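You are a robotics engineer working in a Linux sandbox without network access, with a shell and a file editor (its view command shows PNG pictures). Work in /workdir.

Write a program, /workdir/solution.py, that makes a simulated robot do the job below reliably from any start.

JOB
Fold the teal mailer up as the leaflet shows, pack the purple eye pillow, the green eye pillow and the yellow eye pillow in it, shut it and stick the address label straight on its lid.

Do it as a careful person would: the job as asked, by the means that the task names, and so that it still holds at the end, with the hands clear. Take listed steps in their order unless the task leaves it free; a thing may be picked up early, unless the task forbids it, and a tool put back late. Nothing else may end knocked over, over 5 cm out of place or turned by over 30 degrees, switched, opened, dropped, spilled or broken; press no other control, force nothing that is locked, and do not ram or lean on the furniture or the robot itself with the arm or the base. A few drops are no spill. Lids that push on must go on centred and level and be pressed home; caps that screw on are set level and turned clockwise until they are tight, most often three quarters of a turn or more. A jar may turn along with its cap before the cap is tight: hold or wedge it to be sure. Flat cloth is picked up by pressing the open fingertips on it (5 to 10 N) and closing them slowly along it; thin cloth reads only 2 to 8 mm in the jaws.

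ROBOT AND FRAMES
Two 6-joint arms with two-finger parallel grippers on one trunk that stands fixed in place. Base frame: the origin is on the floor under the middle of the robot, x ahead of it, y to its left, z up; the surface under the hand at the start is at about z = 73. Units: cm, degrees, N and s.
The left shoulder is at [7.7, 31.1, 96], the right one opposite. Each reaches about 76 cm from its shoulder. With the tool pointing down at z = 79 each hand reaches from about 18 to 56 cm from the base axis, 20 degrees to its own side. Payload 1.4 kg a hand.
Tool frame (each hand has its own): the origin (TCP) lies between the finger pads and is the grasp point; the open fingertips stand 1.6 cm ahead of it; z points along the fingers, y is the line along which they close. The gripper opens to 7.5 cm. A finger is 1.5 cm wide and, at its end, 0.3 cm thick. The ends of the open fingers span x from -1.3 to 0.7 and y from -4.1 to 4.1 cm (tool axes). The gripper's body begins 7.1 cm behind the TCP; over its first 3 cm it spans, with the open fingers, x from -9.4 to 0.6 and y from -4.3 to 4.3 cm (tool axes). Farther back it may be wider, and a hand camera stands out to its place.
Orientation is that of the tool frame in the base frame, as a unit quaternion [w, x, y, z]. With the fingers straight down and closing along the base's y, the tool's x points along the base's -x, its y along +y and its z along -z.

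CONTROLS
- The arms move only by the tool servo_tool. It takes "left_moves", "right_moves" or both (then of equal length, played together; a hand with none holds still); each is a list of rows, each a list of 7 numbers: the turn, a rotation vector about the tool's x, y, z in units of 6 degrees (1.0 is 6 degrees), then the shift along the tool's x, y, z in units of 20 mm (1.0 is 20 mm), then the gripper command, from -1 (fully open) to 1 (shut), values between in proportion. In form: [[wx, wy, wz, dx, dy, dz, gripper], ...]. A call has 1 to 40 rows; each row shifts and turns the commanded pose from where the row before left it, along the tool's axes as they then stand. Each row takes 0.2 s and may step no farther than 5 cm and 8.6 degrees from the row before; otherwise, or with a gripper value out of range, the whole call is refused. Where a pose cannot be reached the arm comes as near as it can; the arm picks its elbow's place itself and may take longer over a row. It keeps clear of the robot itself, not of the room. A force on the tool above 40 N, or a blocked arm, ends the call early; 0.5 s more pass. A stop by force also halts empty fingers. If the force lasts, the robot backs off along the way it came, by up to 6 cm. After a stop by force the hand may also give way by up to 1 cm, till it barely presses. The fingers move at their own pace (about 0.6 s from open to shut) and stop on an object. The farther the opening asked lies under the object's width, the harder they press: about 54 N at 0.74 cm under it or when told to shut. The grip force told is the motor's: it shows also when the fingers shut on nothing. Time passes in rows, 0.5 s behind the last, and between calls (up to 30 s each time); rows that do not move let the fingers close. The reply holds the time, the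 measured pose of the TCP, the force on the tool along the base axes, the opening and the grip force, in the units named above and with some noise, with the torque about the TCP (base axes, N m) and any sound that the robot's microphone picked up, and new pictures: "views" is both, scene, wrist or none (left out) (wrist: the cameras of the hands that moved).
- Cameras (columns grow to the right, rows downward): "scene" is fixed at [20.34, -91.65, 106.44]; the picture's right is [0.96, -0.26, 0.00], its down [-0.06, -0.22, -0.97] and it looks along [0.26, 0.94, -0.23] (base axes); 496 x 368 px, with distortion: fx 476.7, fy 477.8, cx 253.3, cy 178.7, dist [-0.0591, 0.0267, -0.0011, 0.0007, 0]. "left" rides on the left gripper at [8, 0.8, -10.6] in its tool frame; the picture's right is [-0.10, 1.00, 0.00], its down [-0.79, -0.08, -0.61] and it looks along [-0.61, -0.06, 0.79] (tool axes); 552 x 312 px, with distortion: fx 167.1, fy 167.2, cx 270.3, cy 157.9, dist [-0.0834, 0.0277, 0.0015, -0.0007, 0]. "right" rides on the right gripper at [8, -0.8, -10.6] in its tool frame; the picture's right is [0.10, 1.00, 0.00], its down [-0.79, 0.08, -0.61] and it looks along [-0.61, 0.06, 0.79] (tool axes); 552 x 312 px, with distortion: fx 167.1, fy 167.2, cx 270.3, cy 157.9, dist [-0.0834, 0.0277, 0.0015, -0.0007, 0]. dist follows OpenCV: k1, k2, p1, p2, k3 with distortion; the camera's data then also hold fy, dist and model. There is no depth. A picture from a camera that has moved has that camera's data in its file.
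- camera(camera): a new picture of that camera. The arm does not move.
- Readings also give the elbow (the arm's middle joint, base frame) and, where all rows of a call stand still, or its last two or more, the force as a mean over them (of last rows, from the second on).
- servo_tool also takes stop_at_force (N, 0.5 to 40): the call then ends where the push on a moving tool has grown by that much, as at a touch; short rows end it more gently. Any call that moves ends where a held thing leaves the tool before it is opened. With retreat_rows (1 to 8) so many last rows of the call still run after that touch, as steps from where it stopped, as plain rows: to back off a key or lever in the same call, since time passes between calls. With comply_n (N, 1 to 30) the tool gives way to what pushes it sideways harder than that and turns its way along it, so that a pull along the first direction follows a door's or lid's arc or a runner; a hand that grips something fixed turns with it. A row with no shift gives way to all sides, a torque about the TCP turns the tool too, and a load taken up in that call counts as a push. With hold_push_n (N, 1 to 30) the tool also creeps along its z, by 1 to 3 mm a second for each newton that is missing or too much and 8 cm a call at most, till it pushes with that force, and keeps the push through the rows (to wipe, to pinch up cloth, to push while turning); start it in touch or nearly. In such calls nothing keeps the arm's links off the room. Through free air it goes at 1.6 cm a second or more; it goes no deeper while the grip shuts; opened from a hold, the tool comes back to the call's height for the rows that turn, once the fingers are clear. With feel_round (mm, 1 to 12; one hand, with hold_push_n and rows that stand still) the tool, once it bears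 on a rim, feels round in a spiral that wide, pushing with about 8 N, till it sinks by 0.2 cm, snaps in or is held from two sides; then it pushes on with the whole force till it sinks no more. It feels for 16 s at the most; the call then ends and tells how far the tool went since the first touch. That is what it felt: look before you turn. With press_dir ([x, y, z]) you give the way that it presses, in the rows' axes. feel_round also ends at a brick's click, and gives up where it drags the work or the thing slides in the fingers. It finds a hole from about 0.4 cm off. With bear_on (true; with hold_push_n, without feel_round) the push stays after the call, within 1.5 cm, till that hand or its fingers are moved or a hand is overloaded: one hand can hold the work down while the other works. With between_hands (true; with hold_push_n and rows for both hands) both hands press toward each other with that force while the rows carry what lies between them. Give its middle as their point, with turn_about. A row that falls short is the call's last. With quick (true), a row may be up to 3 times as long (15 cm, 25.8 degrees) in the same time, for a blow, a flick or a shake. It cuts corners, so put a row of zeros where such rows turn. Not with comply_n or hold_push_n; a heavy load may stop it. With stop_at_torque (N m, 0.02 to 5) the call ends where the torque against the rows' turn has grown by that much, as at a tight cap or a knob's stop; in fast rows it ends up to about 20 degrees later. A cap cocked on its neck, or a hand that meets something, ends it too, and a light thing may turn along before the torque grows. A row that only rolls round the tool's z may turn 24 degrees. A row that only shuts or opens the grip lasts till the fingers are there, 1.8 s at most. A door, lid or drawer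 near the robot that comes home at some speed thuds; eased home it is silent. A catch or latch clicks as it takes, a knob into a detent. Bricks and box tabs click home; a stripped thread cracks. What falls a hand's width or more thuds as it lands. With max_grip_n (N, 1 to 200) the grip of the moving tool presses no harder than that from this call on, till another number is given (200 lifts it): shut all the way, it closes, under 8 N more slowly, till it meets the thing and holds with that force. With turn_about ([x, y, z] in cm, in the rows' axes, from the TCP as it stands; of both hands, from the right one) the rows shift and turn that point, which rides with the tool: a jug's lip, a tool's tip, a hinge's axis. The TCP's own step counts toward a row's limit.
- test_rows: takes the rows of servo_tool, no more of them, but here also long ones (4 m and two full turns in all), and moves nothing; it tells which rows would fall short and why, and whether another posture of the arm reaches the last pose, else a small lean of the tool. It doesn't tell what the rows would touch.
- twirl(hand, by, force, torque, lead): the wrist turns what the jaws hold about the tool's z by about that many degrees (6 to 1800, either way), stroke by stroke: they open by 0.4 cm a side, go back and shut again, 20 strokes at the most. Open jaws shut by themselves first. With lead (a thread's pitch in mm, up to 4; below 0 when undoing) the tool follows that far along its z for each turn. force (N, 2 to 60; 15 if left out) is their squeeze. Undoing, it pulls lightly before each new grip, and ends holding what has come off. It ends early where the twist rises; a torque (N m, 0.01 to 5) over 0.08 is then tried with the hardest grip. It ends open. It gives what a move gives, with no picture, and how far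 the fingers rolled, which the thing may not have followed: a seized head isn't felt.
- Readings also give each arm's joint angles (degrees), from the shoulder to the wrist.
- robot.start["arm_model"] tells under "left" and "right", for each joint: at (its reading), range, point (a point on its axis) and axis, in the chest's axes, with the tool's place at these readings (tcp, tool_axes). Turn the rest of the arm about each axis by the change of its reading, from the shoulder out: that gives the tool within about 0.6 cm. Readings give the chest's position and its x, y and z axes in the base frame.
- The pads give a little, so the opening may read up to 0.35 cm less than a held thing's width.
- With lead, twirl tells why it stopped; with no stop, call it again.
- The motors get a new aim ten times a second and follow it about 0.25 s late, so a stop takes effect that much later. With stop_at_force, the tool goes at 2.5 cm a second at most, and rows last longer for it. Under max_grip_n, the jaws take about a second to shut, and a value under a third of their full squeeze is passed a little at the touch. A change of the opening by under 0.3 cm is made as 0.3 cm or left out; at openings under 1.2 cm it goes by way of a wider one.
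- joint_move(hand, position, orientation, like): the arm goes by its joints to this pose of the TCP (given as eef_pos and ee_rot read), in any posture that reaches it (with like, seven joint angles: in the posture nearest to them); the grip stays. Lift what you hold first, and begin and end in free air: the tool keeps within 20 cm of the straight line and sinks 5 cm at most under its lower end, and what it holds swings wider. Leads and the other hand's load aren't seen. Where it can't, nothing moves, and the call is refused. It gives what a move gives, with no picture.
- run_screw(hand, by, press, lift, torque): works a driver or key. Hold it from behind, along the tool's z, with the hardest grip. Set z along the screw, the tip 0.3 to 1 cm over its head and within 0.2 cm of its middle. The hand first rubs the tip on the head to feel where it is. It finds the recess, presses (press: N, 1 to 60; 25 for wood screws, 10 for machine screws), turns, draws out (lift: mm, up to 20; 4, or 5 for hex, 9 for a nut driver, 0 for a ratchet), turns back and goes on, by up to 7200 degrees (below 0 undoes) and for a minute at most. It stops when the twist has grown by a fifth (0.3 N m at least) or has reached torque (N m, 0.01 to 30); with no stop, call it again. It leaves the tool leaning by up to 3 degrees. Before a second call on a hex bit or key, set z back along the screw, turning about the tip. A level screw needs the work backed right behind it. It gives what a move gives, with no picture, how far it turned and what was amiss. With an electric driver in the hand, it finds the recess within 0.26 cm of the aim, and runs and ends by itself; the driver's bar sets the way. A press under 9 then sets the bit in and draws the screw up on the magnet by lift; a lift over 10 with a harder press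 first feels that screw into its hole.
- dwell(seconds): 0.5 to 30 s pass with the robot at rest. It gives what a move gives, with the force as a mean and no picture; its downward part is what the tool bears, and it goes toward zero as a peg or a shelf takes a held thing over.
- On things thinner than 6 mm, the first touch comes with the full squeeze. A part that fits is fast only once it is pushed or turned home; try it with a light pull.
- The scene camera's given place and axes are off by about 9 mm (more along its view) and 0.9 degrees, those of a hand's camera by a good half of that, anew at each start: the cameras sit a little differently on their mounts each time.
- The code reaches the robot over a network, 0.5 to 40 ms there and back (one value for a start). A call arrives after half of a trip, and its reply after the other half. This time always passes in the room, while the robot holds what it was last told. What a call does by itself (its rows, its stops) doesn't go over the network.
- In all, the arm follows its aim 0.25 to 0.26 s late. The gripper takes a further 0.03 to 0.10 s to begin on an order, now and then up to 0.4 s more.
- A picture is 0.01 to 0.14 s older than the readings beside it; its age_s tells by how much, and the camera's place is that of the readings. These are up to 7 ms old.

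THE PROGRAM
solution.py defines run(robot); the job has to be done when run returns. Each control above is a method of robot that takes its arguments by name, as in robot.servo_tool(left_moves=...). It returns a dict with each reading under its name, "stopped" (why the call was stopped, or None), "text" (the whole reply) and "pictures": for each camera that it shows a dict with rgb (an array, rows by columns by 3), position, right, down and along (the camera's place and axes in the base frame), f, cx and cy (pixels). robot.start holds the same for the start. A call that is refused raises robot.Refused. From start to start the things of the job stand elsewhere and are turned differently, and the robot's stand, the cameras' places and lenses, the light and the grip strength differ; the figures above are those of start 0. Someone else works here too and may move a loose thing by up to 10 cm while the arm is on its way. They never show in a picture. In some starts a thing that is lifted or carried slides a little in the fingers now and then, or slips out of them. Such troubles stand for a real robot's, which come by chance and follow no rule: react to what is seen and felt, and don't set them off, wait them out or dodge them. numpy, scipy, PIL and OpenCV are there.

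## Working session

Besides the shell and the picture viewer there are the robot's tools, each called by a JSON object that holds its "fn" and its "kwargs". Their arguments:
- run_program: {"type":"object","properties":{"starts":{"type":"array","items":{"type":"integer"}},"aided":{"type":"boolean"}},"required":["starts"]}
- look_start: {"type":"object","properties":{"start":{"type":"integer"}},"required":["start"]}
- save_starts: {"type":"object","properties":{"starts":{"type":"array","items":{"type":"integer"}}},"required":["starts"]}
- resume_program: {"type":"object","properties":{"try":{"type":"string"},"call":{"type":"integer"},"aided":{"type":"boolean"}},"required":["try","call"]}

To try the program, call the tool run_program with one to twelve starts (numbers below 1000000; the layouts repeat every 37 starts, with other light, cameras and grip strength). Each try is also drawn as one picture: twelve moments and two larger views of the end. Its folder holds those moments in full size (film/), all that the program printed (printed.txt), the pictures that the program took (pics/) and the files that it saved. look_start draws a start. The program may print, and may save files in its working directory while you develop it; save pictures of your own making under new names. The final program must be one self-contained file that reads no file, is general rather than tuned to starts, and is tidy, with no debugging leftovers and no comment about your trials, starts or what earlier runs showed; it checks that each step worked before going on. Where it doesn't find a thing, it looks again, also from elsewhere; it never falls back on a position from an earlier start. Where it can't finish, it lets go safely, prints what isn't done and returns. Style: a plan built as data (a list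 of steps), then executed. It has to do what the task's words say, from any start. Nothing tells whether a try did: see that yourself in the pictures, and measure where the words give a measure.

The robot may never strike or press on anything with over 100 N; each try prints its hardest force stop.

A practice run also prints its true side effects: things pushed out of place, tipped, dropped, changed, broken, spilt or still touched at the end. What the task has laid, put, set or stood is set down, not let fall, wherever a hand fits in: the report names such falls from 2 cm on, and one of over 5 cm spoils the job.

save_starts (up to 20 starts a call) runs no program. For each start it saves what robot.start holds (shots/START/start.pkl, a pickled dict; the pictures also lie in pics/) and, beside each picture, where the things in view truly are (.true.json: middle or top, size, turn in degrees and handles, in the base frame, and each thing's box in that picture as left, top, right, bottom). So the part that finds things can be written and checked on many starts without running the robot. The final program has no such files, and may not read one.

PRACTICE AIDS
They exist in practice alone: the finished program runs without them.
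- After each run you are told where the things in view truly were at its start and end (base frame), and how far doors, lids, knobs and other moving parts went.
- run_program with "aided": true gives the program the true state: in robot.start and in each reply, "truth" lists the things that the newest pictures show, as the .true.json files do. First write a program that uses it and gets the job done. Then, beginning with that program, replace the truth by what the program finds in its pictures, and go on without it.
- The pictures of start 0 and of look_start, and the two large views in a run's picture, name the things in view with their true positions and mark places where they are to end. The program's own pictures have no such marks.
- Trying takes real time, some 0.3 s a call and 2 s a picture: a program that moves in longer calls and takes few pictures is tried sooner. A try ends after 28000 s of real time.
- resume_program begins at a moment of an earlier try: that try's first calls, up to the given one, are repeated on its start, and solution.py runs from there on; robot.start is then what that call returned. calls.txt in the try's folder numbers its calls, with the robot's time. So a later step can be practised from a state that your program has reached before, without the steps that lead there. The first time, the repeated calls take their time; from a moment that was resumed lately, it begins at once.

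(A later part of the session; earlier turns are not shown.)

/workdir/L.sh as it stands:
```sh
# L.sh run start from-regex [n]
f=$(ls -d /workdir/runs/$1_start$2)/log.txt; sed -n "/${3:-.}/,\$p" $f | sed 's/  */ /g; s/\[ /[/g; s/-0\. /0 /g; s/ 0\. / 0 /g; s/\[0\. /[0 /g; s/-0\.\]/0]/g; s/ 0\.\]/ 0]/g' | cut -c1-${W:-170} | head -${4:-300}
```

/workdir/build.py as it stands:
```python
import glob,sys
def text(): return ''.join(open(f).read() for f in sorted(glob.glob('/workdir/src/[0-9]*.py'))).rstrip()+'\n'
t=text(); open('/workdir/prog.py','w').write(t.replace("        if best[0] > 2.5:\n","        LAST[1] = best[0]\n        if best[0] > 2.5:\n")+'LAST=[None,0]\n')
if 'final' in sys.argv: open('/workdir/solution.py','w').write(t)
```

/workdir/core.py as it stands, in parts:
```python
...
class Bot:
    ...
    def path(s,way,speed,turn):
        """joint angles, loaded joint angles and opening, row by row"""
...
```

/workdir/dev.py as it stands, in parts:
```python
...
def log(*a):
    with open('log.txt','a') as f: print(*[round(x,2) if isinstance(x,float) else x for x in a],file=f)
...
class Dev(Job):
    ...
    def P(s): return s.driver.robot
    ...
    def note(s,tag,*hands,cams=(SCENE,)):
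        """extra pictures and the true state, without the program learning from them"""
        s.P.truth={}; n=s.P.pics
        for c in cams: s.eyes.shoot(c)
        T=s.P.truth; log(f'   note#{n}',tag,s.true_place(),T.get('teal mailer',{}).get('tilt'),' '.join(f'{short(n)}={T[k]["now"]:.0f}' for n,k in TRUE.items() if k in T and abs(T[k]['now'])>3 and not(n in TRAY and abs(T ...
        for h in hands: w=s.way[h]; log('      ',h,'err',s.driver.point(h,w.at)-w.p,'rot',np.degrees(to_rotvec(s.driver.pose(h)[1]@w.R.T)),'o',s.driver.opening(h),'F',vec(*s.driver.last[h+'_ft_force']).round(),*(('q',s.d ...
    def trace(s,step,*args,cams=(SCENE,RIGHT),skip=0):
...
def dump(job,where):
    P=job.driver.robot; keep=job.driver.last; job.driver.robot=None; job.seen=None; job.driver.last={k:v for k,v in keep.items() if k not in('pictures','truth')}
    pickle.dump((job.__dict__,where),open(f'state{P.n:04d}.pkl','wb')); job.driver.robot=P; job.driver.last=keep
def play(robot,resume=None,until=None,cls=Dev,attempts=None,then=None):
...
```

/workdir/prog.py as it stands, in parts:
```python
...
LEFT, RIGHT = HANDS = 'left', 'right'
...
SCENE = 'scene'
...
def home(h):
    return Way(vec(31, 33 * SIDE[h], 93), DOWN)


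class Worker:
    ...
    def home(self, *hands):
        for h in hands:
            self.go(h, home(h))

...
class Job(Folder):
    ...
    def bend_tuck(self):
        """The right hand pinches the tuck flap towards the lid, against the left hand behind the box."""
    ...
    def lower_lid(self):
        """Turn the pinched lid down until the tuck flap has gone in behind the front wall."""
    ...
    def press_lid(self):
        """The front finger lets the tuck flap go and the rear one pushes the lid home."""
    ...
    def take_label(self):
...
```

```bash
cd /workdir; cat src/2_arms.py src/6_things.py
```

```text
# ---------------------------------------------------------------- the arms

STIFFNESS = vec(80, 80, 80, 10, 10, 10)
PLAY = vec(.22, .32, .3, .28, .3, .25)
RANGE = vec((-148, 173), (-88, 118), (22, 175), (-88, 88), (2, 178), (-118, 118))
UPPER, FORE, LINK, WRIST = 26.4, vec(-6, 0, 24.5), 7.39, vec(4.4, 0, 16.63)
FINGER, PALM, MOTOR, CAMERA, JOINT, FOREARM, UPPER_ARM = range(7)
# Spread of the errors of joint zeros, tool shift and turn, shoulder shift and turn, and joint scales.
ERROR_SPREAD = np.repeat([3, .1, .3, .7, .6, .8], [6, 3, 3, 3, 3, 6])


def hand_balls(opening, side):
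    """Balls (x, y, z, radius, part) that fill the hand, in the tool frame."""
    balls = []
    for z, back, thick in ((1.3, -.9, .35), (0, -1.6, .6), (-1.5, -2.6, 1), (-3, -4, 1.4), (-4.5, -5.6, 1.9),
                           (-6, -7.6, 2.4)):
        r = max(thick / 2, .3)
        balls += [(x, k * (opening + thick) / 2, z, r, FINGER)
                  for k in (-1, 1) for x in np.linspace(back + r, .6 - r, max(2, int((.6 - back) / 1.2)))]
    balls += [(x, y, -8.6, 1.6, PALM) for x in (-7.9, -5.5, -3.3, -.9) for y in (-3.3, -1.1, 1.1, 3.3)]
    balls += [(-4.4, 0, z, 3, MOTOR) for z in (-12, -14.5, -17, -19)]
    balls += [(x, 0, -11, 1, CAMERA) for x in (0, 2, 4, 6)] + [(8.5, .8 * side, -11.2, 1.8, CAMERA)]
    return np.array(balls)


class Arm:
    """Kinematics of one arm, both as its motors read it and as it truly stands."""

    def __init__(self, chest, hand):
        self.side = SIDE[hand]
        self.base = vec(*chest) + vec(6, 30 * self.side, 0)
        self.errors, self.offset, self.load = np.zeros(len(ERROR_SPREAD)), ZERO, np.zeros((0, 5))

    def chain(self, q):
        """Tool place and orientation as read, and a point on and the direction of each joint's axis."""
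        q, k = np.moveaxis(q, -1, 0), self.side
        R1 = rot(EZ, -k * q[0])
        R2, R3, R4 = (R1 @ rot(EY, a) for a in np.cumsum(q[1:4], 0))
        R = R4 @ rot(EX, k * (90 - q[4])) @ rot(EZ, -k * q[5])
        P2 = self.base + 2 * R1[..., 0]
        P3 = P2 + UPPER * R2[..., 2]
        P4 = P3 + R3 @ FORE
        P5 = P4 + LINK * R4[..., 2]
        points = np.stack([P2 * 0 + self.base, P2, P3, P4, P5, P5], -2)
        axes = np.stack([-k * R1[..., 2], R1[..., 1], R1[..., 1], R1[..., 1], -k * R4[..., 0], -k * R[..., 2]], -2)
        return P5 + R @ WRIST, R, points, axes

    def inverse(self, p, R):
        """The joint angles at which the tool is read at this pose."""
        C, k, fore = p - R @ WRIST - self.base, self.side, norm(FORE)
        yaw = np.degrees(np.arctan2(C[..., 1], C[..., 0]))
        M = rot(EZ, -yaw) @ R
        pitch = np.degrees(np.arctan2(M[..., 0, 2], M[..., 2, 2]) + np.pi / 4) % 360 - 45
        r, z = norm(C[..., :2]) - 2 - LINK * sind(pitch), C[..., 2] - LINK * cosd(pitch)
        bend = np.arccos(np.clip((r * r + z * z - UPPER ** 2 - fore ** 2) / (2 * UPPER * fore), -1, 1))
        q2 = np.degrees(np.arctan2(r, z) - np.arctan2(fore * np.sin(bend), UPPER + fore * np.cos(bend)))
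        q3 = np.degrees(bend - np.arctan2(FORE[0], FORE[2]))
        q5 = 90 + k * np.degrees(np.arcsin(np.clip(M[..., 1, 2], -1, 1)))
        q6 = -k * np.degrees(np.arctan2(M[..., 1, 0], M[..., 1, 1]))
        return np.stack([-k * yaw, q2, q3, pitch - q2 - q3, q5, q6], -1)

    def true(self, q, errors=None):
        """Where the tool truly is at these joint readings."""
        e, offset = (self.errors, self.offset) if errors is None else (errors, ZERO)
        p, R = self.chain(q + e[:6] + e[18:] * (q - vec(30, 40, 95, 40, 90, 0)) / 57)[:2]
        lean, foot = from_rotvec(np.radians(e[15:18])), self.base - 4.1 * EZ
        R = lean @ R
        return foot + offset + e[12:15] + (p - foot) @ lean.T + R @ e[6:9], R @ from_rotvec(np.radians(e[9:12]))

    def solve(self, p, R):
        """The joint readings at which the tool truly has this pose."""
        aim_p, aim_R = p, R
        for _ in range(5):
            q = self.inverse(aim_p, aim_R)
            got_p, got_R = self.true(q)
            aim_p, aim_R = aim_p + p - got_p, R @ flip(got_R) @ aim_R
        return q

    def nearest(self, p, R, at=ZERO):
        """As solve, but within the joints' ranges: the tool point `at` keeps its place and the orientation gives."""
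        q, low, high = self.solve(p, R), RANGE[:, 0] + 2.5, RANGE[:, 1] - 2.5
        if ((q >= low) & (q <= high)).all():
            return q
        for _ in range(12):
            q = np.clip(q, low, high)
            (got_p, got_R), (points, axes) = self.true(q), self.chain(q)[2:]
            place = got_p + got_R @ at
            miss = np.concatenate([p + R @ at - place, 2 * to_rotvec(R @ flip(got_R))], -1)
            J = np.concatenate([np.cross(axes, place[..., None, :] - points), 2 * axes], -1)
            free = np.ones(q.shape, bool)
            for _ in range(3):
                K = J * free[..., None]
                step = np.linalg.solve(K @ flip(K) + .02 * np.eye(6), K @ miss[..., None])[..., 0]
                free &= ~((q <= low) & (step < 0) | (q >= high) & (step > 0))
            q = q + np.clip(np.degrees(step) * free, -15, 15)
        return np.clip(q, low, high)

    def joints(self, way):
        return self.nearest(way.point(), way.R, way.at)

    def miss(self, q, way):
        """By how many cm and degrees the tool misses a waypoint."""
        p, R = self.true(q)
        return norm(way.p - p - R @ way.at), np.degrees(norm(to_rotvec(way.R @ R.T)))

    @staticmethod
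    def margin(q):
        return np.minimum(q - RANGE[:, 0], RANGE[:, 1] - q).min(-1)

    def sag(self, q, way, share):
        """How far the soft joints must be commanded beyond q to exert that share of a waypoint's load."""
        p, R, points, axes = self.chain(q)
        levers = np.cross(axes, (p + R @ way.at)[..., None, :] - points) / 100
        return np.degrees((levers @ way.F + axes @ way.T) * share / STIFFNESS)

    def balls(self, q, opening):
        """Centres, radii and parts of balls that fill the arm."""
        p, R = self.true(q)
        points, axes = (np.moveaxis(a, -2, 0)[..., None, :] for a in self.chain(q)[2:])
        hand, t = np.r_[hand_balls(opening, self.side), self.load], np.linspace(0, 1, 8)[:, None]
        along = unit(points[3] - points[2])
        knee = points[2] + along * 1.4 + np.cross(along, axes[2]) * 5.8
        centres = [p[..., None, :] + hand[:, :3] @ flip(R), points[4] + self.side * 5.45 * axes[4], points[3],
                   knee + (points[3] - knee) * t, points[1] + (points[2] - points[1]) * t]
        return (np.concatenate(centres, -2), np.r_[hand[:, 3], 3.4, 4, [3.3] * 8, [3.8] * 8],
                np.r_[hand[:, 4], JOINT, JOINT, [FOREARM] * 8, [UPPER_ARM] * 8])


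def clearance(balls, other=None, card=None, blocks=None, fingers=False):
    """Room to spare at each posture, by obstacle. The fingers may touch the card unless `fingers` is set."""
    C, r, part = balls
    room = {'table': np.where(part > FINGER, C[..., 2] - 1.2, 999) - TABLE,
            'shelf': np.hypot(np.maximum(C[..., 0] - 16.5, 0), np.maximum(C[..., 2] - 83.4, 0)) - 1.8,
            'shoulder': norm(np.maximum(np.abs(np.abs(C) - vec(8, 30, 90)) - vec(7, 5, 9), 0)) - 1.2}
    room['shelf'][..., part >= FOREARM] = room['shoulder'][..., part >= JOINT] = 99
    if other is not None:
        room['arm'] = (norm(C[..., None, :] - other[0]) - other[1]).min(-1) - 2.2
    if card is not None:
        room['card'] = np.where(fingers | (part > FINGER), card.query(C)[0] - .5, 99)
    for name, block in (blocks or {}).items():
        room[name] = block.distance(C) - block.room
    return {name: (d - r).min(-1) for name, d in room.items()}


class Driver:
    """Leads the arms through waypoints, allowing for their calibration, softness and friction."""

    def __init__(self, robot):
        self.robot, self.last, self.clicks, self.adrift = robot, robot.start, 0, set()
        self.arm = {h: Arm(robot.start['chest position'], h) for h in HANDS}
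        self.command, self.way, self.aim, self.lead, self.trim = {}, {}, {}, {}, {}
        for h in HANDS:
            self.restart(h, self.opening(h))

    def reading(self, h):
        return vec(*self.last[h + '_eef_pos']), Rotation.from_quat(np.roll(self.last[h + '_ee_rot'], -1)).as_matrix()

    def q(self, h):
        return self.arm[h].inverse(*self.reading(h))

    def pose(self, h):
        return self.arm[h].true(self.q(h))

    def point(self, h, at):
        p, R = self.pose(h)
        return p + R @ at

    def opening(self, h):
        return self.last[h + '_opening']

    def force(self, h):
        return vec(*self.last[h + '_ft_force'])

    def balls(self, h):
        return self.arm[h].balls(self.q(h), self.opening(h))

    def restart(self, h, opening):
        """Go on from where the arm is."""
        self.command[h], self.aim[h], self.way[h] = self.reading(h), self.q(h), Way(*self.pose(h), opening)
        self.lead[h], self.trim[h] = np.zeros(6), np.zeros(6)

    def recalibrate(self, h, errors):
        self.arm[h].errors = errors
        self.way[h] = Way(*self.arm[h].true(self.aim[h]), self.way[h].o)

    def set_offset(self, h, offset):
        self.way[h], self.arm[h].offset = self.way[h].but(offset - self.arm[h].offset), offset

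    def heard(self, reply):
        self.last = reply
        self.clicks += reply['text'].count('click')
        return reply

    def wait(self, seconds):
        self.heard(self.robot.dwell(seconds=seconds))

    def leg(self, h, end, q_end, rows):
        """The poses to command, row by row, on the way to the next waypoint."""
        arm, start, t = self.arm[h], self.way[h], np.arange(1, rows + 1)[:, None] / rows
        if end.joint:
            Q, self.trim[h] = self.aim[h] + (q_end - self.aim[h]) * t, np.zeros(6)
        else:
            R = start.R @ from_rotvec(to_rotvec(start.R.T @ end.R) * t)
            Q = arm.nearest(start.point(end.at) * (1 - t) + end.p * t - R @ end.at, R, end.at)
        lead = []
        for step in np.diff(Q, axis=0, prepend=[self.aim[h]]):
            self.lead[h] = np.clip(self.lead[h] + 1.5 * step, -PLAY, PLAY)
            lead.append(self.lead[h])
        self.way[h], self.aim[h] = end, q_end
        places, turns = arm.chain(Q + lead + self.trim[h] + arm.sag(Q, start, 1 - t) + arm.sag(Q, end, t))[:2]
        return [(p, R, end.o) for p, R in zip(places, turns)]

    def goals(self, ways, speed, turn):
        ends = {h: [self.arm[h].joints(w) for w in ws] for h, ws in ways.items()}
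        for h, ws in ways.items():
            if any((self.arm[h].miss(q, w) > vec(1.5, 25)).any() for q, w in zip(ends[h], ws)):
                raise Trouble(f'the {h} hand cannot reach')
        goals = {h: [] for h in ways}
        for i in range(len(next(iter(ways.values())))):
            seconds = .2
            for h, ws in ways.items():
                a, b = self.way[h], ws[i]
                seconds = max(seconds, np.abs(ends[h][i] - self.aim[h]).max() / max(turn, 40), norm(b.F - a.F) / 20,
                              norm(b.p - a.point(b.at)) / speed, np.degrees(norm(to_rotvec(a.R.T @ b.R))) / turn)
            for h, ws in ways.items():
                end = ws[i].but(o=self.way[h].o if ws[i].o is None else ws[i].o, joint=ws[i].joint)
                goals[h] += self.leg(h, end, ends[h][i], int(np.ceil(seconds * 5 - 1e-3)))
        return goals

    def rows(self, goals):
        """The servo rows that lead through these commanded poses, and the goal that each row serves."""
        rows, now, serves = {h: [] for h in goals}, dict(self.command), []
        for i in range(len(next(iter(goals.values())))):
            steps = {h: (g[i][0] - now[h][0], to_rotvec(now[h][1].T @ g[i][1])) for h, g in goals.items()}
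            n = int(max(max(norm(d) / 4.8, np.degrees(norm(w)) / 8.4) for d, w in steps.values())) + 1
            serves += [i] * n
            for h, (d, w) in steps.items():
                grip = np.clip(1 - goals[h][i][2] / 3.75, -1, 1)
                rows[h] += [np.r_[np.degrees(w) / 6 / n, d @ now[h][1] @ from_rotvec(w * j / n) / n / 2, grip].tolist()
                            for j in range(n)]
                now[h] = goals[h][i][:2]
        return rows, serves

    def move(self, ways, speed=10, turn=35, hold=0, grip=None):
        """Move one hand, or both together, through a waypoint or a list of them."""
        ways = {h: w if isinstance(w, list) else [w] for h, w in ways.items()}
        goals = {h: g + g[-1:] * hold for h, g in self.goals(ways, speed, turn).items()}
        for _ in range(6):
            stop, done = self.play(goals, {'max_grip_n': grip} if grip else {})
            if not stop:
                self.command.update({h: g[-1][:2] for h, g in goals.items()})
                return self.synchronise(*self.adrift)
            if 'held thing' not in stop:
                break
            # Card that slides through the fingers on purpose ends the call too: play the remaining rows.
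            goals = {h: g[done:] for h, g in goals.items()}
            self.command.update({h: g[0][:2] for h, g in goals.items()})
            self.synchronise(*HANDS)
        self.wait(1)
        for h in HANDS:
            self.restart(h, self.way[h].o)
        self.synchronise(*HANDS)
        raise Trouble(stop)

    def play(self, goals, options):
        """Gives the reason, if the rows were cut short, and the goal at which that was."""
        rows, serves = self.rows(goals)
        for first in range(0, len(serves), 40):
            part = {h + '_moves': r[first:first + 40] for h, r in rows.items()}
            reply = self.heard(self.robot.servo_tool(**part, **options))
            stop = reply['stopped'] or ('a pose is out of reach' if 'out of reach' in reply['text'] else '')
            if stop:
                row = re.search(r'row (\d+)', stop)
                return stop, serves[min(first + int(row[1]) - 1 if row else first, len(serves) - 1)]
        return None, None

    def synchronise(self, *hands):
        """Rows are steps from the commanded pose, which is unknown after a stop: give that pose outright."""
        for h in hands:
            p, R = self.command[h]
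            try:
                self.heard(self.robot.joint_move(hand=h, position=p.tolist(), like=self.last[h + '_joint angles'],
                                                 orientation=np.roll(Rotation.from_matrix(R).as_quat(), 1).tolist()))
                self.adrift.discard(h)
            except self.robot.Refused:
                self.adrift.add(h)

    def settle(self, h, tolerance=.15):
        """Trim away what the hand has come to rest off its waypoint."""
        way = self.way[h]
        for _ in range(3):
            miss, twist = self.arm[h].miss(self.q(h), Way(*self.arm[h].true(self.aim[h])))
            if miss < tolerance and twist < 6 * tolerance:
                break
            self.trim[h] = self.trim[h] + self.aim[h] - self.q(h)
            self.move({h: way.but()})


# ---------------------------------------------------------------- seeing the other things

COLOURS = {'purple': lambda a, b: np.minimum(-b, a + .1) / .15,
           'green': lambda a, b: np.minimum(-a, b + .2 * a) / .12,
           'yellow': lambda a, b: np.minimum(b - 1.2 * a - .05, .5 - 2 * np.abs(a - .16)) / .15}
PILLOW, LABEL, FEEDER, FOAM = (11.8, 5.4, 1.8), (9, 6, .3), (12, 12, 7.5), (23.4, 5.6, 4.6)


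class Mosaic:
    """Some views blended on a level square, with rows along x and columns along y."""

    def __init__(self, views, centre, half, step):
        self.step, ticks = step, np.arange(-int(half / step), int(half / step) + 1) * step
        self.points = centre + np.stack(np.meshgrid(ticks, ticks, 0, indexing='ij'), -1)[:, :, 0]
        layers, weights = [], []
        for view in views:
            sight = self.points - view.p
            layers.append(sample(view.rgb, view.project(self.points)))
            weights.append(view.shows(self.points) * view.focus[0] ** 2 * -sight[..., 2] / norm(sight) ** 3)
        weights = np.array(weights)
        weights *= weights > .25 * weights.max(0)
        self.seen = weights.sum(0) > 0
        self.light = np.log((weights[..., None] * layers).sum(0) / (weights.sum(0)[..., None] + 1e-9) + 10)

    def chroma(self):
        return self.light[..., 0] - self.light[..., 1], self.light[..., 1] - self.light[..., 2]

    def mean(self, feature, yaw, size, offset=(0, 0)):
        """Round each point, the mean of what is seen of a feature in a rectangle that is turned by yaw."""
        reach = int((norm(vec(*size)) / 2 + norm(vec(*offset))) / self.step) + 1
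        grid = np.moveaxis(np.mgrid[-reach:reach + 1, -reach:reach + 1], 0, -1) * self.step @ rot(EZ, yaw)[:2, :2]
        kernel = np.clip((vec(*size) / 2 - np.abs(grid - offset)) / self.step + .5, 0, 1).prod(-1)
        total, seen = (cv2.filter2D(np.float32(layer), -1, np.float32(kernel / kernel.sum()), borderType=0)
                       for layer in (feature * self.seen, self.seen))
        return total / np.maximum(seen, .2), seen

    def best(self, score, yaws):
        scores = np.array([score(yaw) for yaw in yaws])
        i, row, column = np.unravel_index(scores.argmax(), scores.shape)
        return self.points[row, column], yaws[i], scores.max()


def search(views, centre, half, scorer, yaws):
    """The place, yaw and score of the best match in a square: first coarsely, then finely."""
    mosaic = Mosaic(views, centre, half, .4)
    place, yaw, _ = mosaic.best(scorer(mosaic), yaws)
    mosaic = Mosaic(views, place, 10, .125)
    return mosaic.best(scorer(mosaic), yaw + np.arange(-7., 8))


def find_pillow(views, colour, centre, half):
    def scorer(mosaic):
        feature = np.clip(COLOURS[colour](*mosaic.chroma()), 0, 1)

        def score(yaw):
            inside, seen = mosaic.mean(feature, yaw, (11.6, 5.5))
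            return (2 * inside - 1.9 * mosaic.mean(feature, yaw, (14.2, 8.5))[0]) * np.minimum(seen + .3, 1)
        return score

    place, yaw, score = search(views, centre, half, scorer, np.arange(-90., 90, 7.5))
    return Block(place, yaw, PILLOW, 0) if score > .25 else None


def find_label(views, centre, half):
    """The label is brighter than what lies beyond each of its sides."""
    def scorer(mosaic):
        bright = mosaic.light.min(-1)
        white = np.clip((bright - np.percentile(bright[mosaic.seen], 50) - .1) / .3, 0, 1) if mosaic.seen.any() else 0

        def score(yaw):
            sides = []
            for out, size in ((vec(4.5, 0), (.5, 5)), (vec(0, 3), (8, .5))):
                for k in (1, -1):
                    (inner, _), (outer, seen) = (mosaic.mean(bright, yaw, size, k * (out + d * unit(out)))
                                                 for d in (-.25, .4))
                    sides.append(np.tanh((inner - outer) * 3) * (seen > .3))
            return (np.mean(sides, 0) + np.min(sides, 0) / 2) * mosaic.mean(white, yaw, LABEL[:2])[0]
        return score

    place, yaw, score = search(views, centre, half, scorer, np.arange(-90., 90, 6))
    return Block(place, yaw, LABEL) if score > .2 else None


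def feeder_under(label):
    return Block(vec(*label.centre[:2], TABLE + FEEDER[2] / 2) + label.R @ vec(3.8, 0, 0), label.yaw, FEEDER)


def find_foam(views):
    """The dark block that bounds the free part of the table on the left."""
    mosaic = Mosaic(views, (42, 50, TABLE), 28, .4)
    bright, warm = mosaic.light.mean(-1), sum(mosaic.chroma())
    warm = np.clip(1 + (warm - np.median(warm[mosaic.seen])) / .2, 0, 1)

    def score(yaw):
        (cool, seen), (dark, _) = (mosaic.mean(f, yaw, FOAM[:2]) for f in (1 - warm, bright))
        (wood, _), (lit, _) = (mosaic.mean(f, yaw, (FOAM[0], 2), (0, -3.8)) for f in (warm, bright))
        return cool * wood * seen * np.clip(.3 + 2 * (lit - dark), 0, 1) * (mosaic.points[..., 1] > 30)

    place, yaw, score = mosaic.best(score, [0])
    return Block(place + FOAM[2] / 2 * EZ, yaw, FOAM) if score > .25 else None
```

```bash
cd /workdir; cat > solution.py <<'E'
import sys; sys.path.insert(0,'/workdir')
from dev import *
def then(s):
    s.bend_tuck(); s.lower_lid(); s.press_lid(); dump(s,(13,0)); log(f'[{s.P.n}] label')
    s.take_label(); dump(s,(13,1)); log(f'[{s.P.n}] lay'); s.note('taken',RIGHT,cams=(SCENE,RIGHT,LEFT))
    s.trace('lay_label',cams=(SCENE,RIGHT)); s.home(LEFT); s.note('end',cams=(SCENE,RIGHT,LEFT)); log(s.P.truth.get('address label'),s.P.truth.get('lid'))
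def run(robot): play(robot,resume=('091_start5',630),then=then)
E
python3 build.py
```

```text
(no output)
```

{"fn": "resume_program", "kwargs": {"try": "091_start5", "call": 630, "aided": true}}

```text
start 5: the program ran to its end; ended at 1022 s after 85 calls; force stops 0; side effects: none; picture: runs/095_start5/film.png
truly, at the start (base frame, cm): teal mailer middle [35.6, 0.4, 73.1], turned -100.0 degrees; eye pillow middle [29.8, 38.3, 73.9], turned -24.0 degrees; teal mailer inside top [36.0, 0.3, 73.3], turned -100.0 degrees; eye pillow middle [43.6, 35.6, 73.9], turned -1.0 degrees; eye pillow middle [60.0, 21.2, 73.9], turned -94.0 degrees; address label middle [53.7, -32.0, 80.5], turned -79.0 degrees; teal mailer left front ear middle [28.3, 15.3, 73.1], turned to -0.0 degrees (shut 90.0, open 0.0); teal mailer left inner wall middle [39.3, 21.3, 73.1], turned to 0.0 degrees (shut 90.0, open 0.0); teal mailer left wall top middle [38.7, 17.8, 73.1], turned to 0.0 degrees (shut 90.0, open 0.0); teal mailer left outer wall middle [38.0, 14.3, 73.1], turned to 0.0 degrees (shut 90.0, open 0.0); teal mailer right front ear middle [23.6, -11.2, 73.1], turned to -0.0 degrees (shut 90.0, open 0.0); teal mailer front wall middle [25.9, 2.1, 73.1], turned to 0.0 degrees (shut 90.0, open 0.0); teal mailer right outer wall middle [33.2, -13.5, 73.1], turned to 0.0 degrees (shut 90.0, open 0.0); teal mailer right wall top middle [32.5, -17.1, 73.1], turned to 0.0 degrees (shut 90.0, open 0.0); teal mailer right inner wall middle [31.9, -20.5, 73.1], turned to 0.0 degrees (shut 90.0, open 0.0); teal mailer left back ear middle [47.6, 12.0, 73.1], turned to 0.0 degrees (shut 90.0, open 0.0)
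truly, at the end (base frame, cm): address label middle [45.4, 0.1, 79.6], turned -79.0 degrees; teal mailer left wall top middle [42.4, 12.2, 79.7], turned to 89.6 degrees (shut 90.0, open 0.0); foam insert middle [36.7, 53.5, 75.3], turned -89.0 degrees; teal mailer left outer wall middle [42.4, 12.6, 76.4], turned to 89.6 degrees (shut 90.0, open 0.0); teal mailer left inner wall middle [42.5, 11.9, 76.5], turned to 89.7 degrees (shut 90.0, open 0.0); guide rod middle [33.4, -58.0, 75.0], turned -90.0 degrees; tear bar middle [28.5, -58.0, 75.4], turned -90.0 degrees; cheek plate middle [46.7, -54.6, 76.4], turned -90.0 degrees; label feeder middle [57.4, -31.3, 76.7], turned -79.0 degrees; bar holder middle [30.7, -58.0, 74.0], turned -90.0 degrees; teal mailer right wall top middle [47.0, -8.3, 79.7], turned to 76.1 degrees (shut 90.0, open 0.0); cheek plate middle [46.7, -58.2, 76.4], turned -90.0 degrees; teal mailer right outer wall middle [47.1, -8.6, 76.4], turned to 89.7 degrees (shut 90.0, open 0.0); teal mailer right inner wall middle [47.0, -7.9, 76.6], turned to 103.1 degrees (shut 90.0, open 0.0); greeting card middle [54.3, 52.5, 76.6], turned -90.0 degrees; card holder middle [54.2, 52.5, 73.9], turned -90.0 degrees
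truly, parts that move: teal mailer left front ear turns from 90 (shut) to 0 (open) degrees: -0 at the start, -0 to -0 on the way, -0 at the end; teal mailer left inner wall turns from 90 (shut) to 0 (open) degrees: 0 at the start, 0 to 89.7 on the way, 89.7 at the end; teal mailer left wall top turns from 90 (shut) to 0 (open) degrees: 0 at the start, 0 to 89.7 on the way, 89.6 at the end; teal mailer left outer wall turns from 90 (shut) to 0 (open) degrees: 0 at the start, 0 to 89.6 on the way, 89.6 at the end; teal mailer right front ear turns from 90 (shut) to 0 (open) degrees: -0 at the start, -0 to 89.6 on the way, 89.6 at the end; teal mailer front wall turns from 90 (shut) to 0 (open) degrees: 0 at the start, 0 to 89.6 on the way, 89.2 at the end; teal mailer right outer wall turns from 90 (shut) to 0 (open) degrees: 0 at the start, 0 to 89.7 on the way, 89.7 at the end; teal mailer right wall top turns from 90 (shut) to 0 (open) degrees: 0 at the start, 0 to 76.2 on the way, 76.1 at the end
```

```bash
cd /workdir; W=400 sh L.sh 095 5; cat runs/095_start5/printed.txt | tail -20
```

```text
 look#0 r 337/33 [46.3 2.5 11.7] err [-0.1 0 0.3] lid=25 tuck=46(52) Lw=104(91) Ri=103(89) Rw=94 off [0 0 -0.3]
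 look#2 r 250/72 [46.2 2.5 12.4] err [-0.1 0 0. ] lid=49 tuck=113 Lw=103(91) Ri=103(89) Rw=94 
 look#4 r 303/38 [46.2 2.4 12.4] err [-0.1 -0.1 0 ] lid=62 tuck=111 Lw=103(92) Ri=103(89) Rw=94 
 STOP stopped in row 5 (right hand): the held thing left the tool; the comma of 5
 look#6 r 303/40 [46.3 2.4 12.7] err [-0.1 -0.2 0.3] lid=74 tuck=108 Lw=103(92) Ri=103(89) Rw=94 
 look#8 r 406/20 [44.6 2.1 12.2] err [-0.2 0 -0.2] lid=91 tuck=89 Lw=103(90) Ri=103(89) Rw=94(90) 
[662] label
 label#10 True [53.1 -31.9 80.5] 12 err [-0.2 0.1 0 ] 1
[670] lay
 note#11 taken None None Lw=103 Rt=76 Ri=103
 right err [-0.3 -0.2 -0.2] rot [0.3 0.3 -0.2] o 0.03 F [0 1. -1.]
 note#14 lay_label 1 [44.8 2.1 12.4] 0 lid=91 tuck=89 Rt=76 Ri=103 Rw=94
 right err [-0.1 0 0 ] rot [0.1 0.3 0.2] o 0.03 F [0 -1. 0]
 look#16 r 393/37 [44.6 2.1 12.2] err [-0.2 0 -0.2] lid=91 tuck=89 Ri=103(89) Rw=94(90) 
 note#18 lay_label 2 [44.7 2.1 12.4] 0 lid=91 tuck=89 Rt=76 Ri=103 Rw=94
 right err [-0.2 -0.1 -0.2] rot [-0.3 0.1 0.1] o 0.03 F [-1. -1. 1.]
 note#20 lay_label 3 [44.7 2.1 12.4] 0 lid=91 tuck=89 Rt=76 Ri=103 Rw=94
 left err [0 -0.1 -0.1] rot [0 -0.2 0 ] o 0.0 F [-3. 2. 0]
 note#22 lay_label 4 [44.7 2.1 12.4] 0 lid=91 tuck=89 Rt=76 Ri=103 Rw=94
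 left err [-0.1 0.1 0 ] rot [0.5 0.1 0.1] o 0.0 F [0 1. 8.]
 note#24 lay_label 5 [44.7 2.1 12.4] 0 lid=91 tuck=89 Rt=76 Ri=103 Rw=94
 right err [-0.1 0 -0.2] rot [-0.5 0.1 0 ] o 1.42 F [0 0 0]
 note#26 lay_label 6 [44.7 2.1 12.4] 0 lid=91 Rt=76 Ri=103 Rw=94
 right err [-0.2 -0.2 -0.3] rot [-0.4 0.2 0 ] o 1.42 F [1. 2. -1.]
 note#28 lay_label 7 [44.7 2.1 12.4] 0 lid=91 Rt=76 Ri=103 Rw=94
 right err [0 0 0] rot [0 -0.2 -0.3] o 1.42 F [1. 1. -1.]
 note#30 lay_label 8 None None lid=91 Rt=76 Ri=103
 right err [-0.1 0 0.1] rot [0.3 -0.2 -0.2] o 1.42 F [-1. -1. -1.]
 note#32 lay_label 9 None None lid=91 Rt=76 Ri=103
 left err [-0.1 0.1 -0.1] rot [0 0.6 0.1] o 0.0 F [3. -2. 0]
 note#34 lay_label 10 None None lid=91 Rt=76 Ri=103
 left err [-0.2 0.2 -0.6] rot [0.6 0.8 0.2] o 0.0 F [-2. 1. 0]
 note#36 lay_label 11 None None lid=91 Rt=76 Ri=103
 left err [-0.2 0.2 -0.2] rot [0.7 0.3 0.4] o 0.0 F [0 0 -3.]
 note#38 lay_label 12 None None lid=91 Rt=76 Ri=103
 left err [-0.1 0 -0.2] rot [0.4 -0.1 0.2] o 0.0 F [-2. 1. -1.]
 note#40 end None None Rt=76 Ri=103
{'name': 'address label', 'centre': [45.4, 0.1, 79.6], 'size': [6.0, 9.0, 0.0], 'yaw': -79.0, 'tilt': 2, 'foot_top_z': [79.4, 79.8]} None
```

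View /workdir/runs/095_start5/film.png

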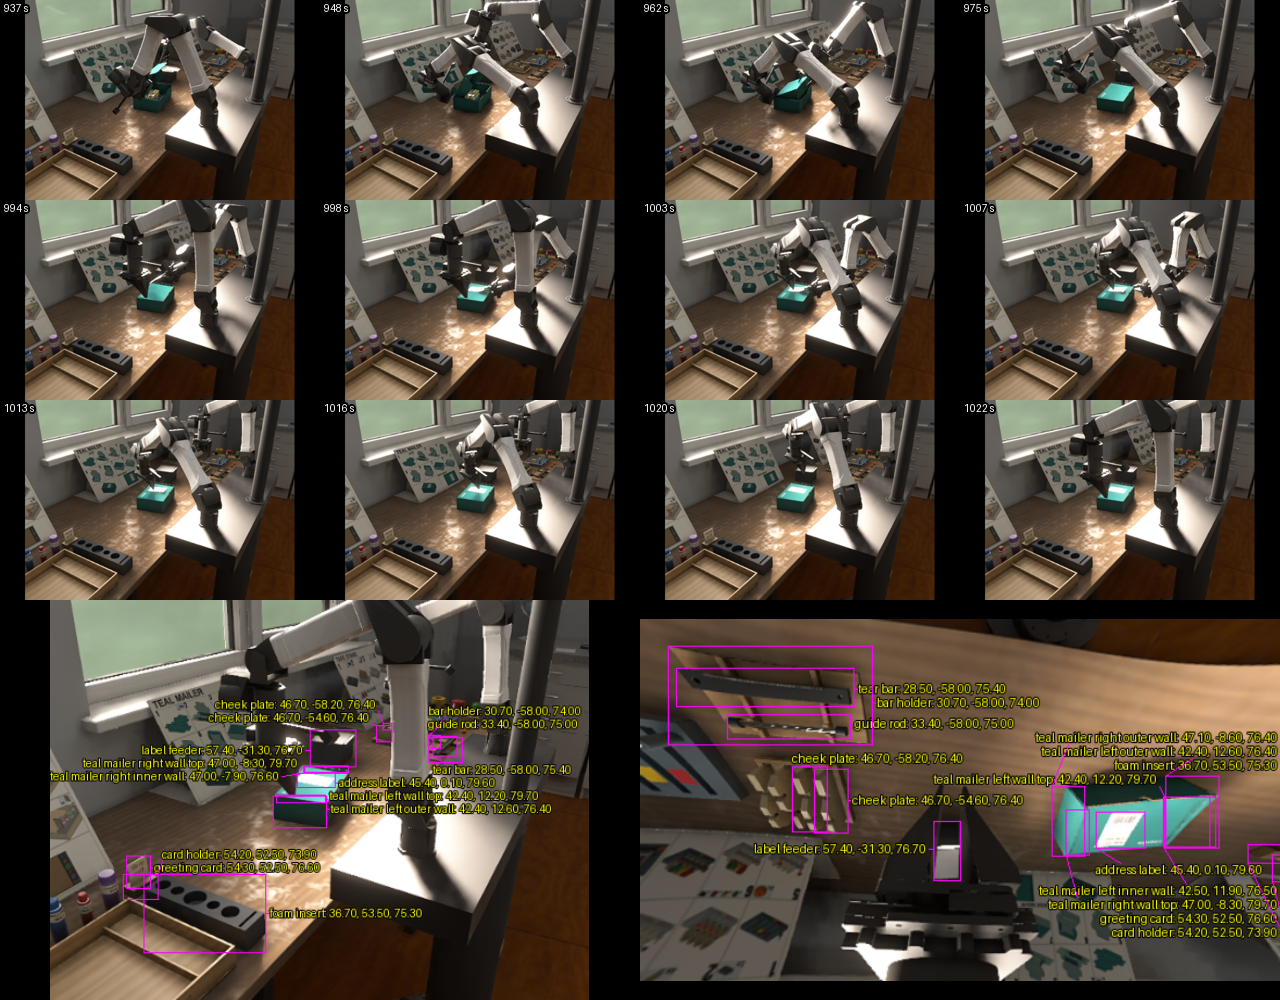

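```bash
cd /workdir; cat crop.py; ls runs/095_start5/pics | head -100 | tr '\n' ' '; python3 crop.py 095_5 2 3 12 15 19 23 27 29 31 39 41
```

```text
"""crop.py RUN_startS scale cols idx... (idx as in log.txt: look#/note#)"""
import cv2,numpy as np,sys,glob
d='/workdir/runs/'+sys.argv[1].replace('_','_start') if 'start' not in sys.argv[1] else '/workdir/runs/'+sys.argv[1]
fs=sorted(glob.glob(d+'/pics/*.png'),key=lambda f:int(f.split('/')[-1].split('_')[0])); fs=[f for f in fs if not f.split('/')[-1].startswith('000')]; k=float(sys.argv[2]); cols=int(sys.argv[3]); T=[]
for n in sys.argv[4:]:
    f=fs[int(n)]; im=cv2.imread(f)
    if 'scene' in f: im=im[70:330,80:410]
    else: im=cv2.resize(im[:,78:474],(330,260),interpolation=cv2.INTER_AREA)
    im=cv2.resize(im,None,fx=k,fy=k,interpolation=cv2.INTER_CUBIC); cv2.putText(im,n+f.split('_')[-1][0],(5,18),0,.6,(0,255,255),2); T.append(im)
T+=[T[0]*0]*(-len(T)%cols); cv2.imwrite('/workdir/v/a.png',np.vstack([np.hstack(T[i:i+cols]) for i in range(0,len(T),cols)]))
683_scene.json 683_scene.png 686_right.json 686_right.png 687_scene.json 687_scene.png 697_right.json 697_right.png 698_scene.json 698_scene.png 700_right.json 700_right.png 701_scene.json 701_scene.png 706_right.json 706_right.png 707_scene.json 707_scene.png 714_right.json 714_right.png 715_scene.json 715_scene.png 718_right.json 718_right.png 724_scene.json 724_scene.png 725_right.json 725_right.png 726_left.json 726_left.png 728_scene.json 728_scene.png 729_right.json 729_right.png 730_right.json 730_right.png 731_scene.json 731_scene.png 733_scene.json 733_scene.png 734_right.json 734_right.png 736_scene.json 736_scene.png 737_right.json 737_right.png 739_scene.json 739_scene.png 740_right.json 740_right.png 742_scene.json 742_scene.png 743_right.json 743_right.png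 745_scene.json 745_scene.png 746_right.json 746_right.png 748_scene.json 748_scene.png 749_right.json 749_right.png 751_scene.json 751_scene.png 752_right.json 752_right.png 754_scene.json 754_scene.png 755_right.json 755_right.png 757_scene.json 757_scene.png 758_right.json 758_right.png 760_scene.json 760_scene.png 761_right.json 761_right.png 763_scene.json 763_scene.png 764_right.json 764_right.png 766_scene.json 766_scene.png 767_right.json 767_right.png 768_left.json 768_left.png 
```

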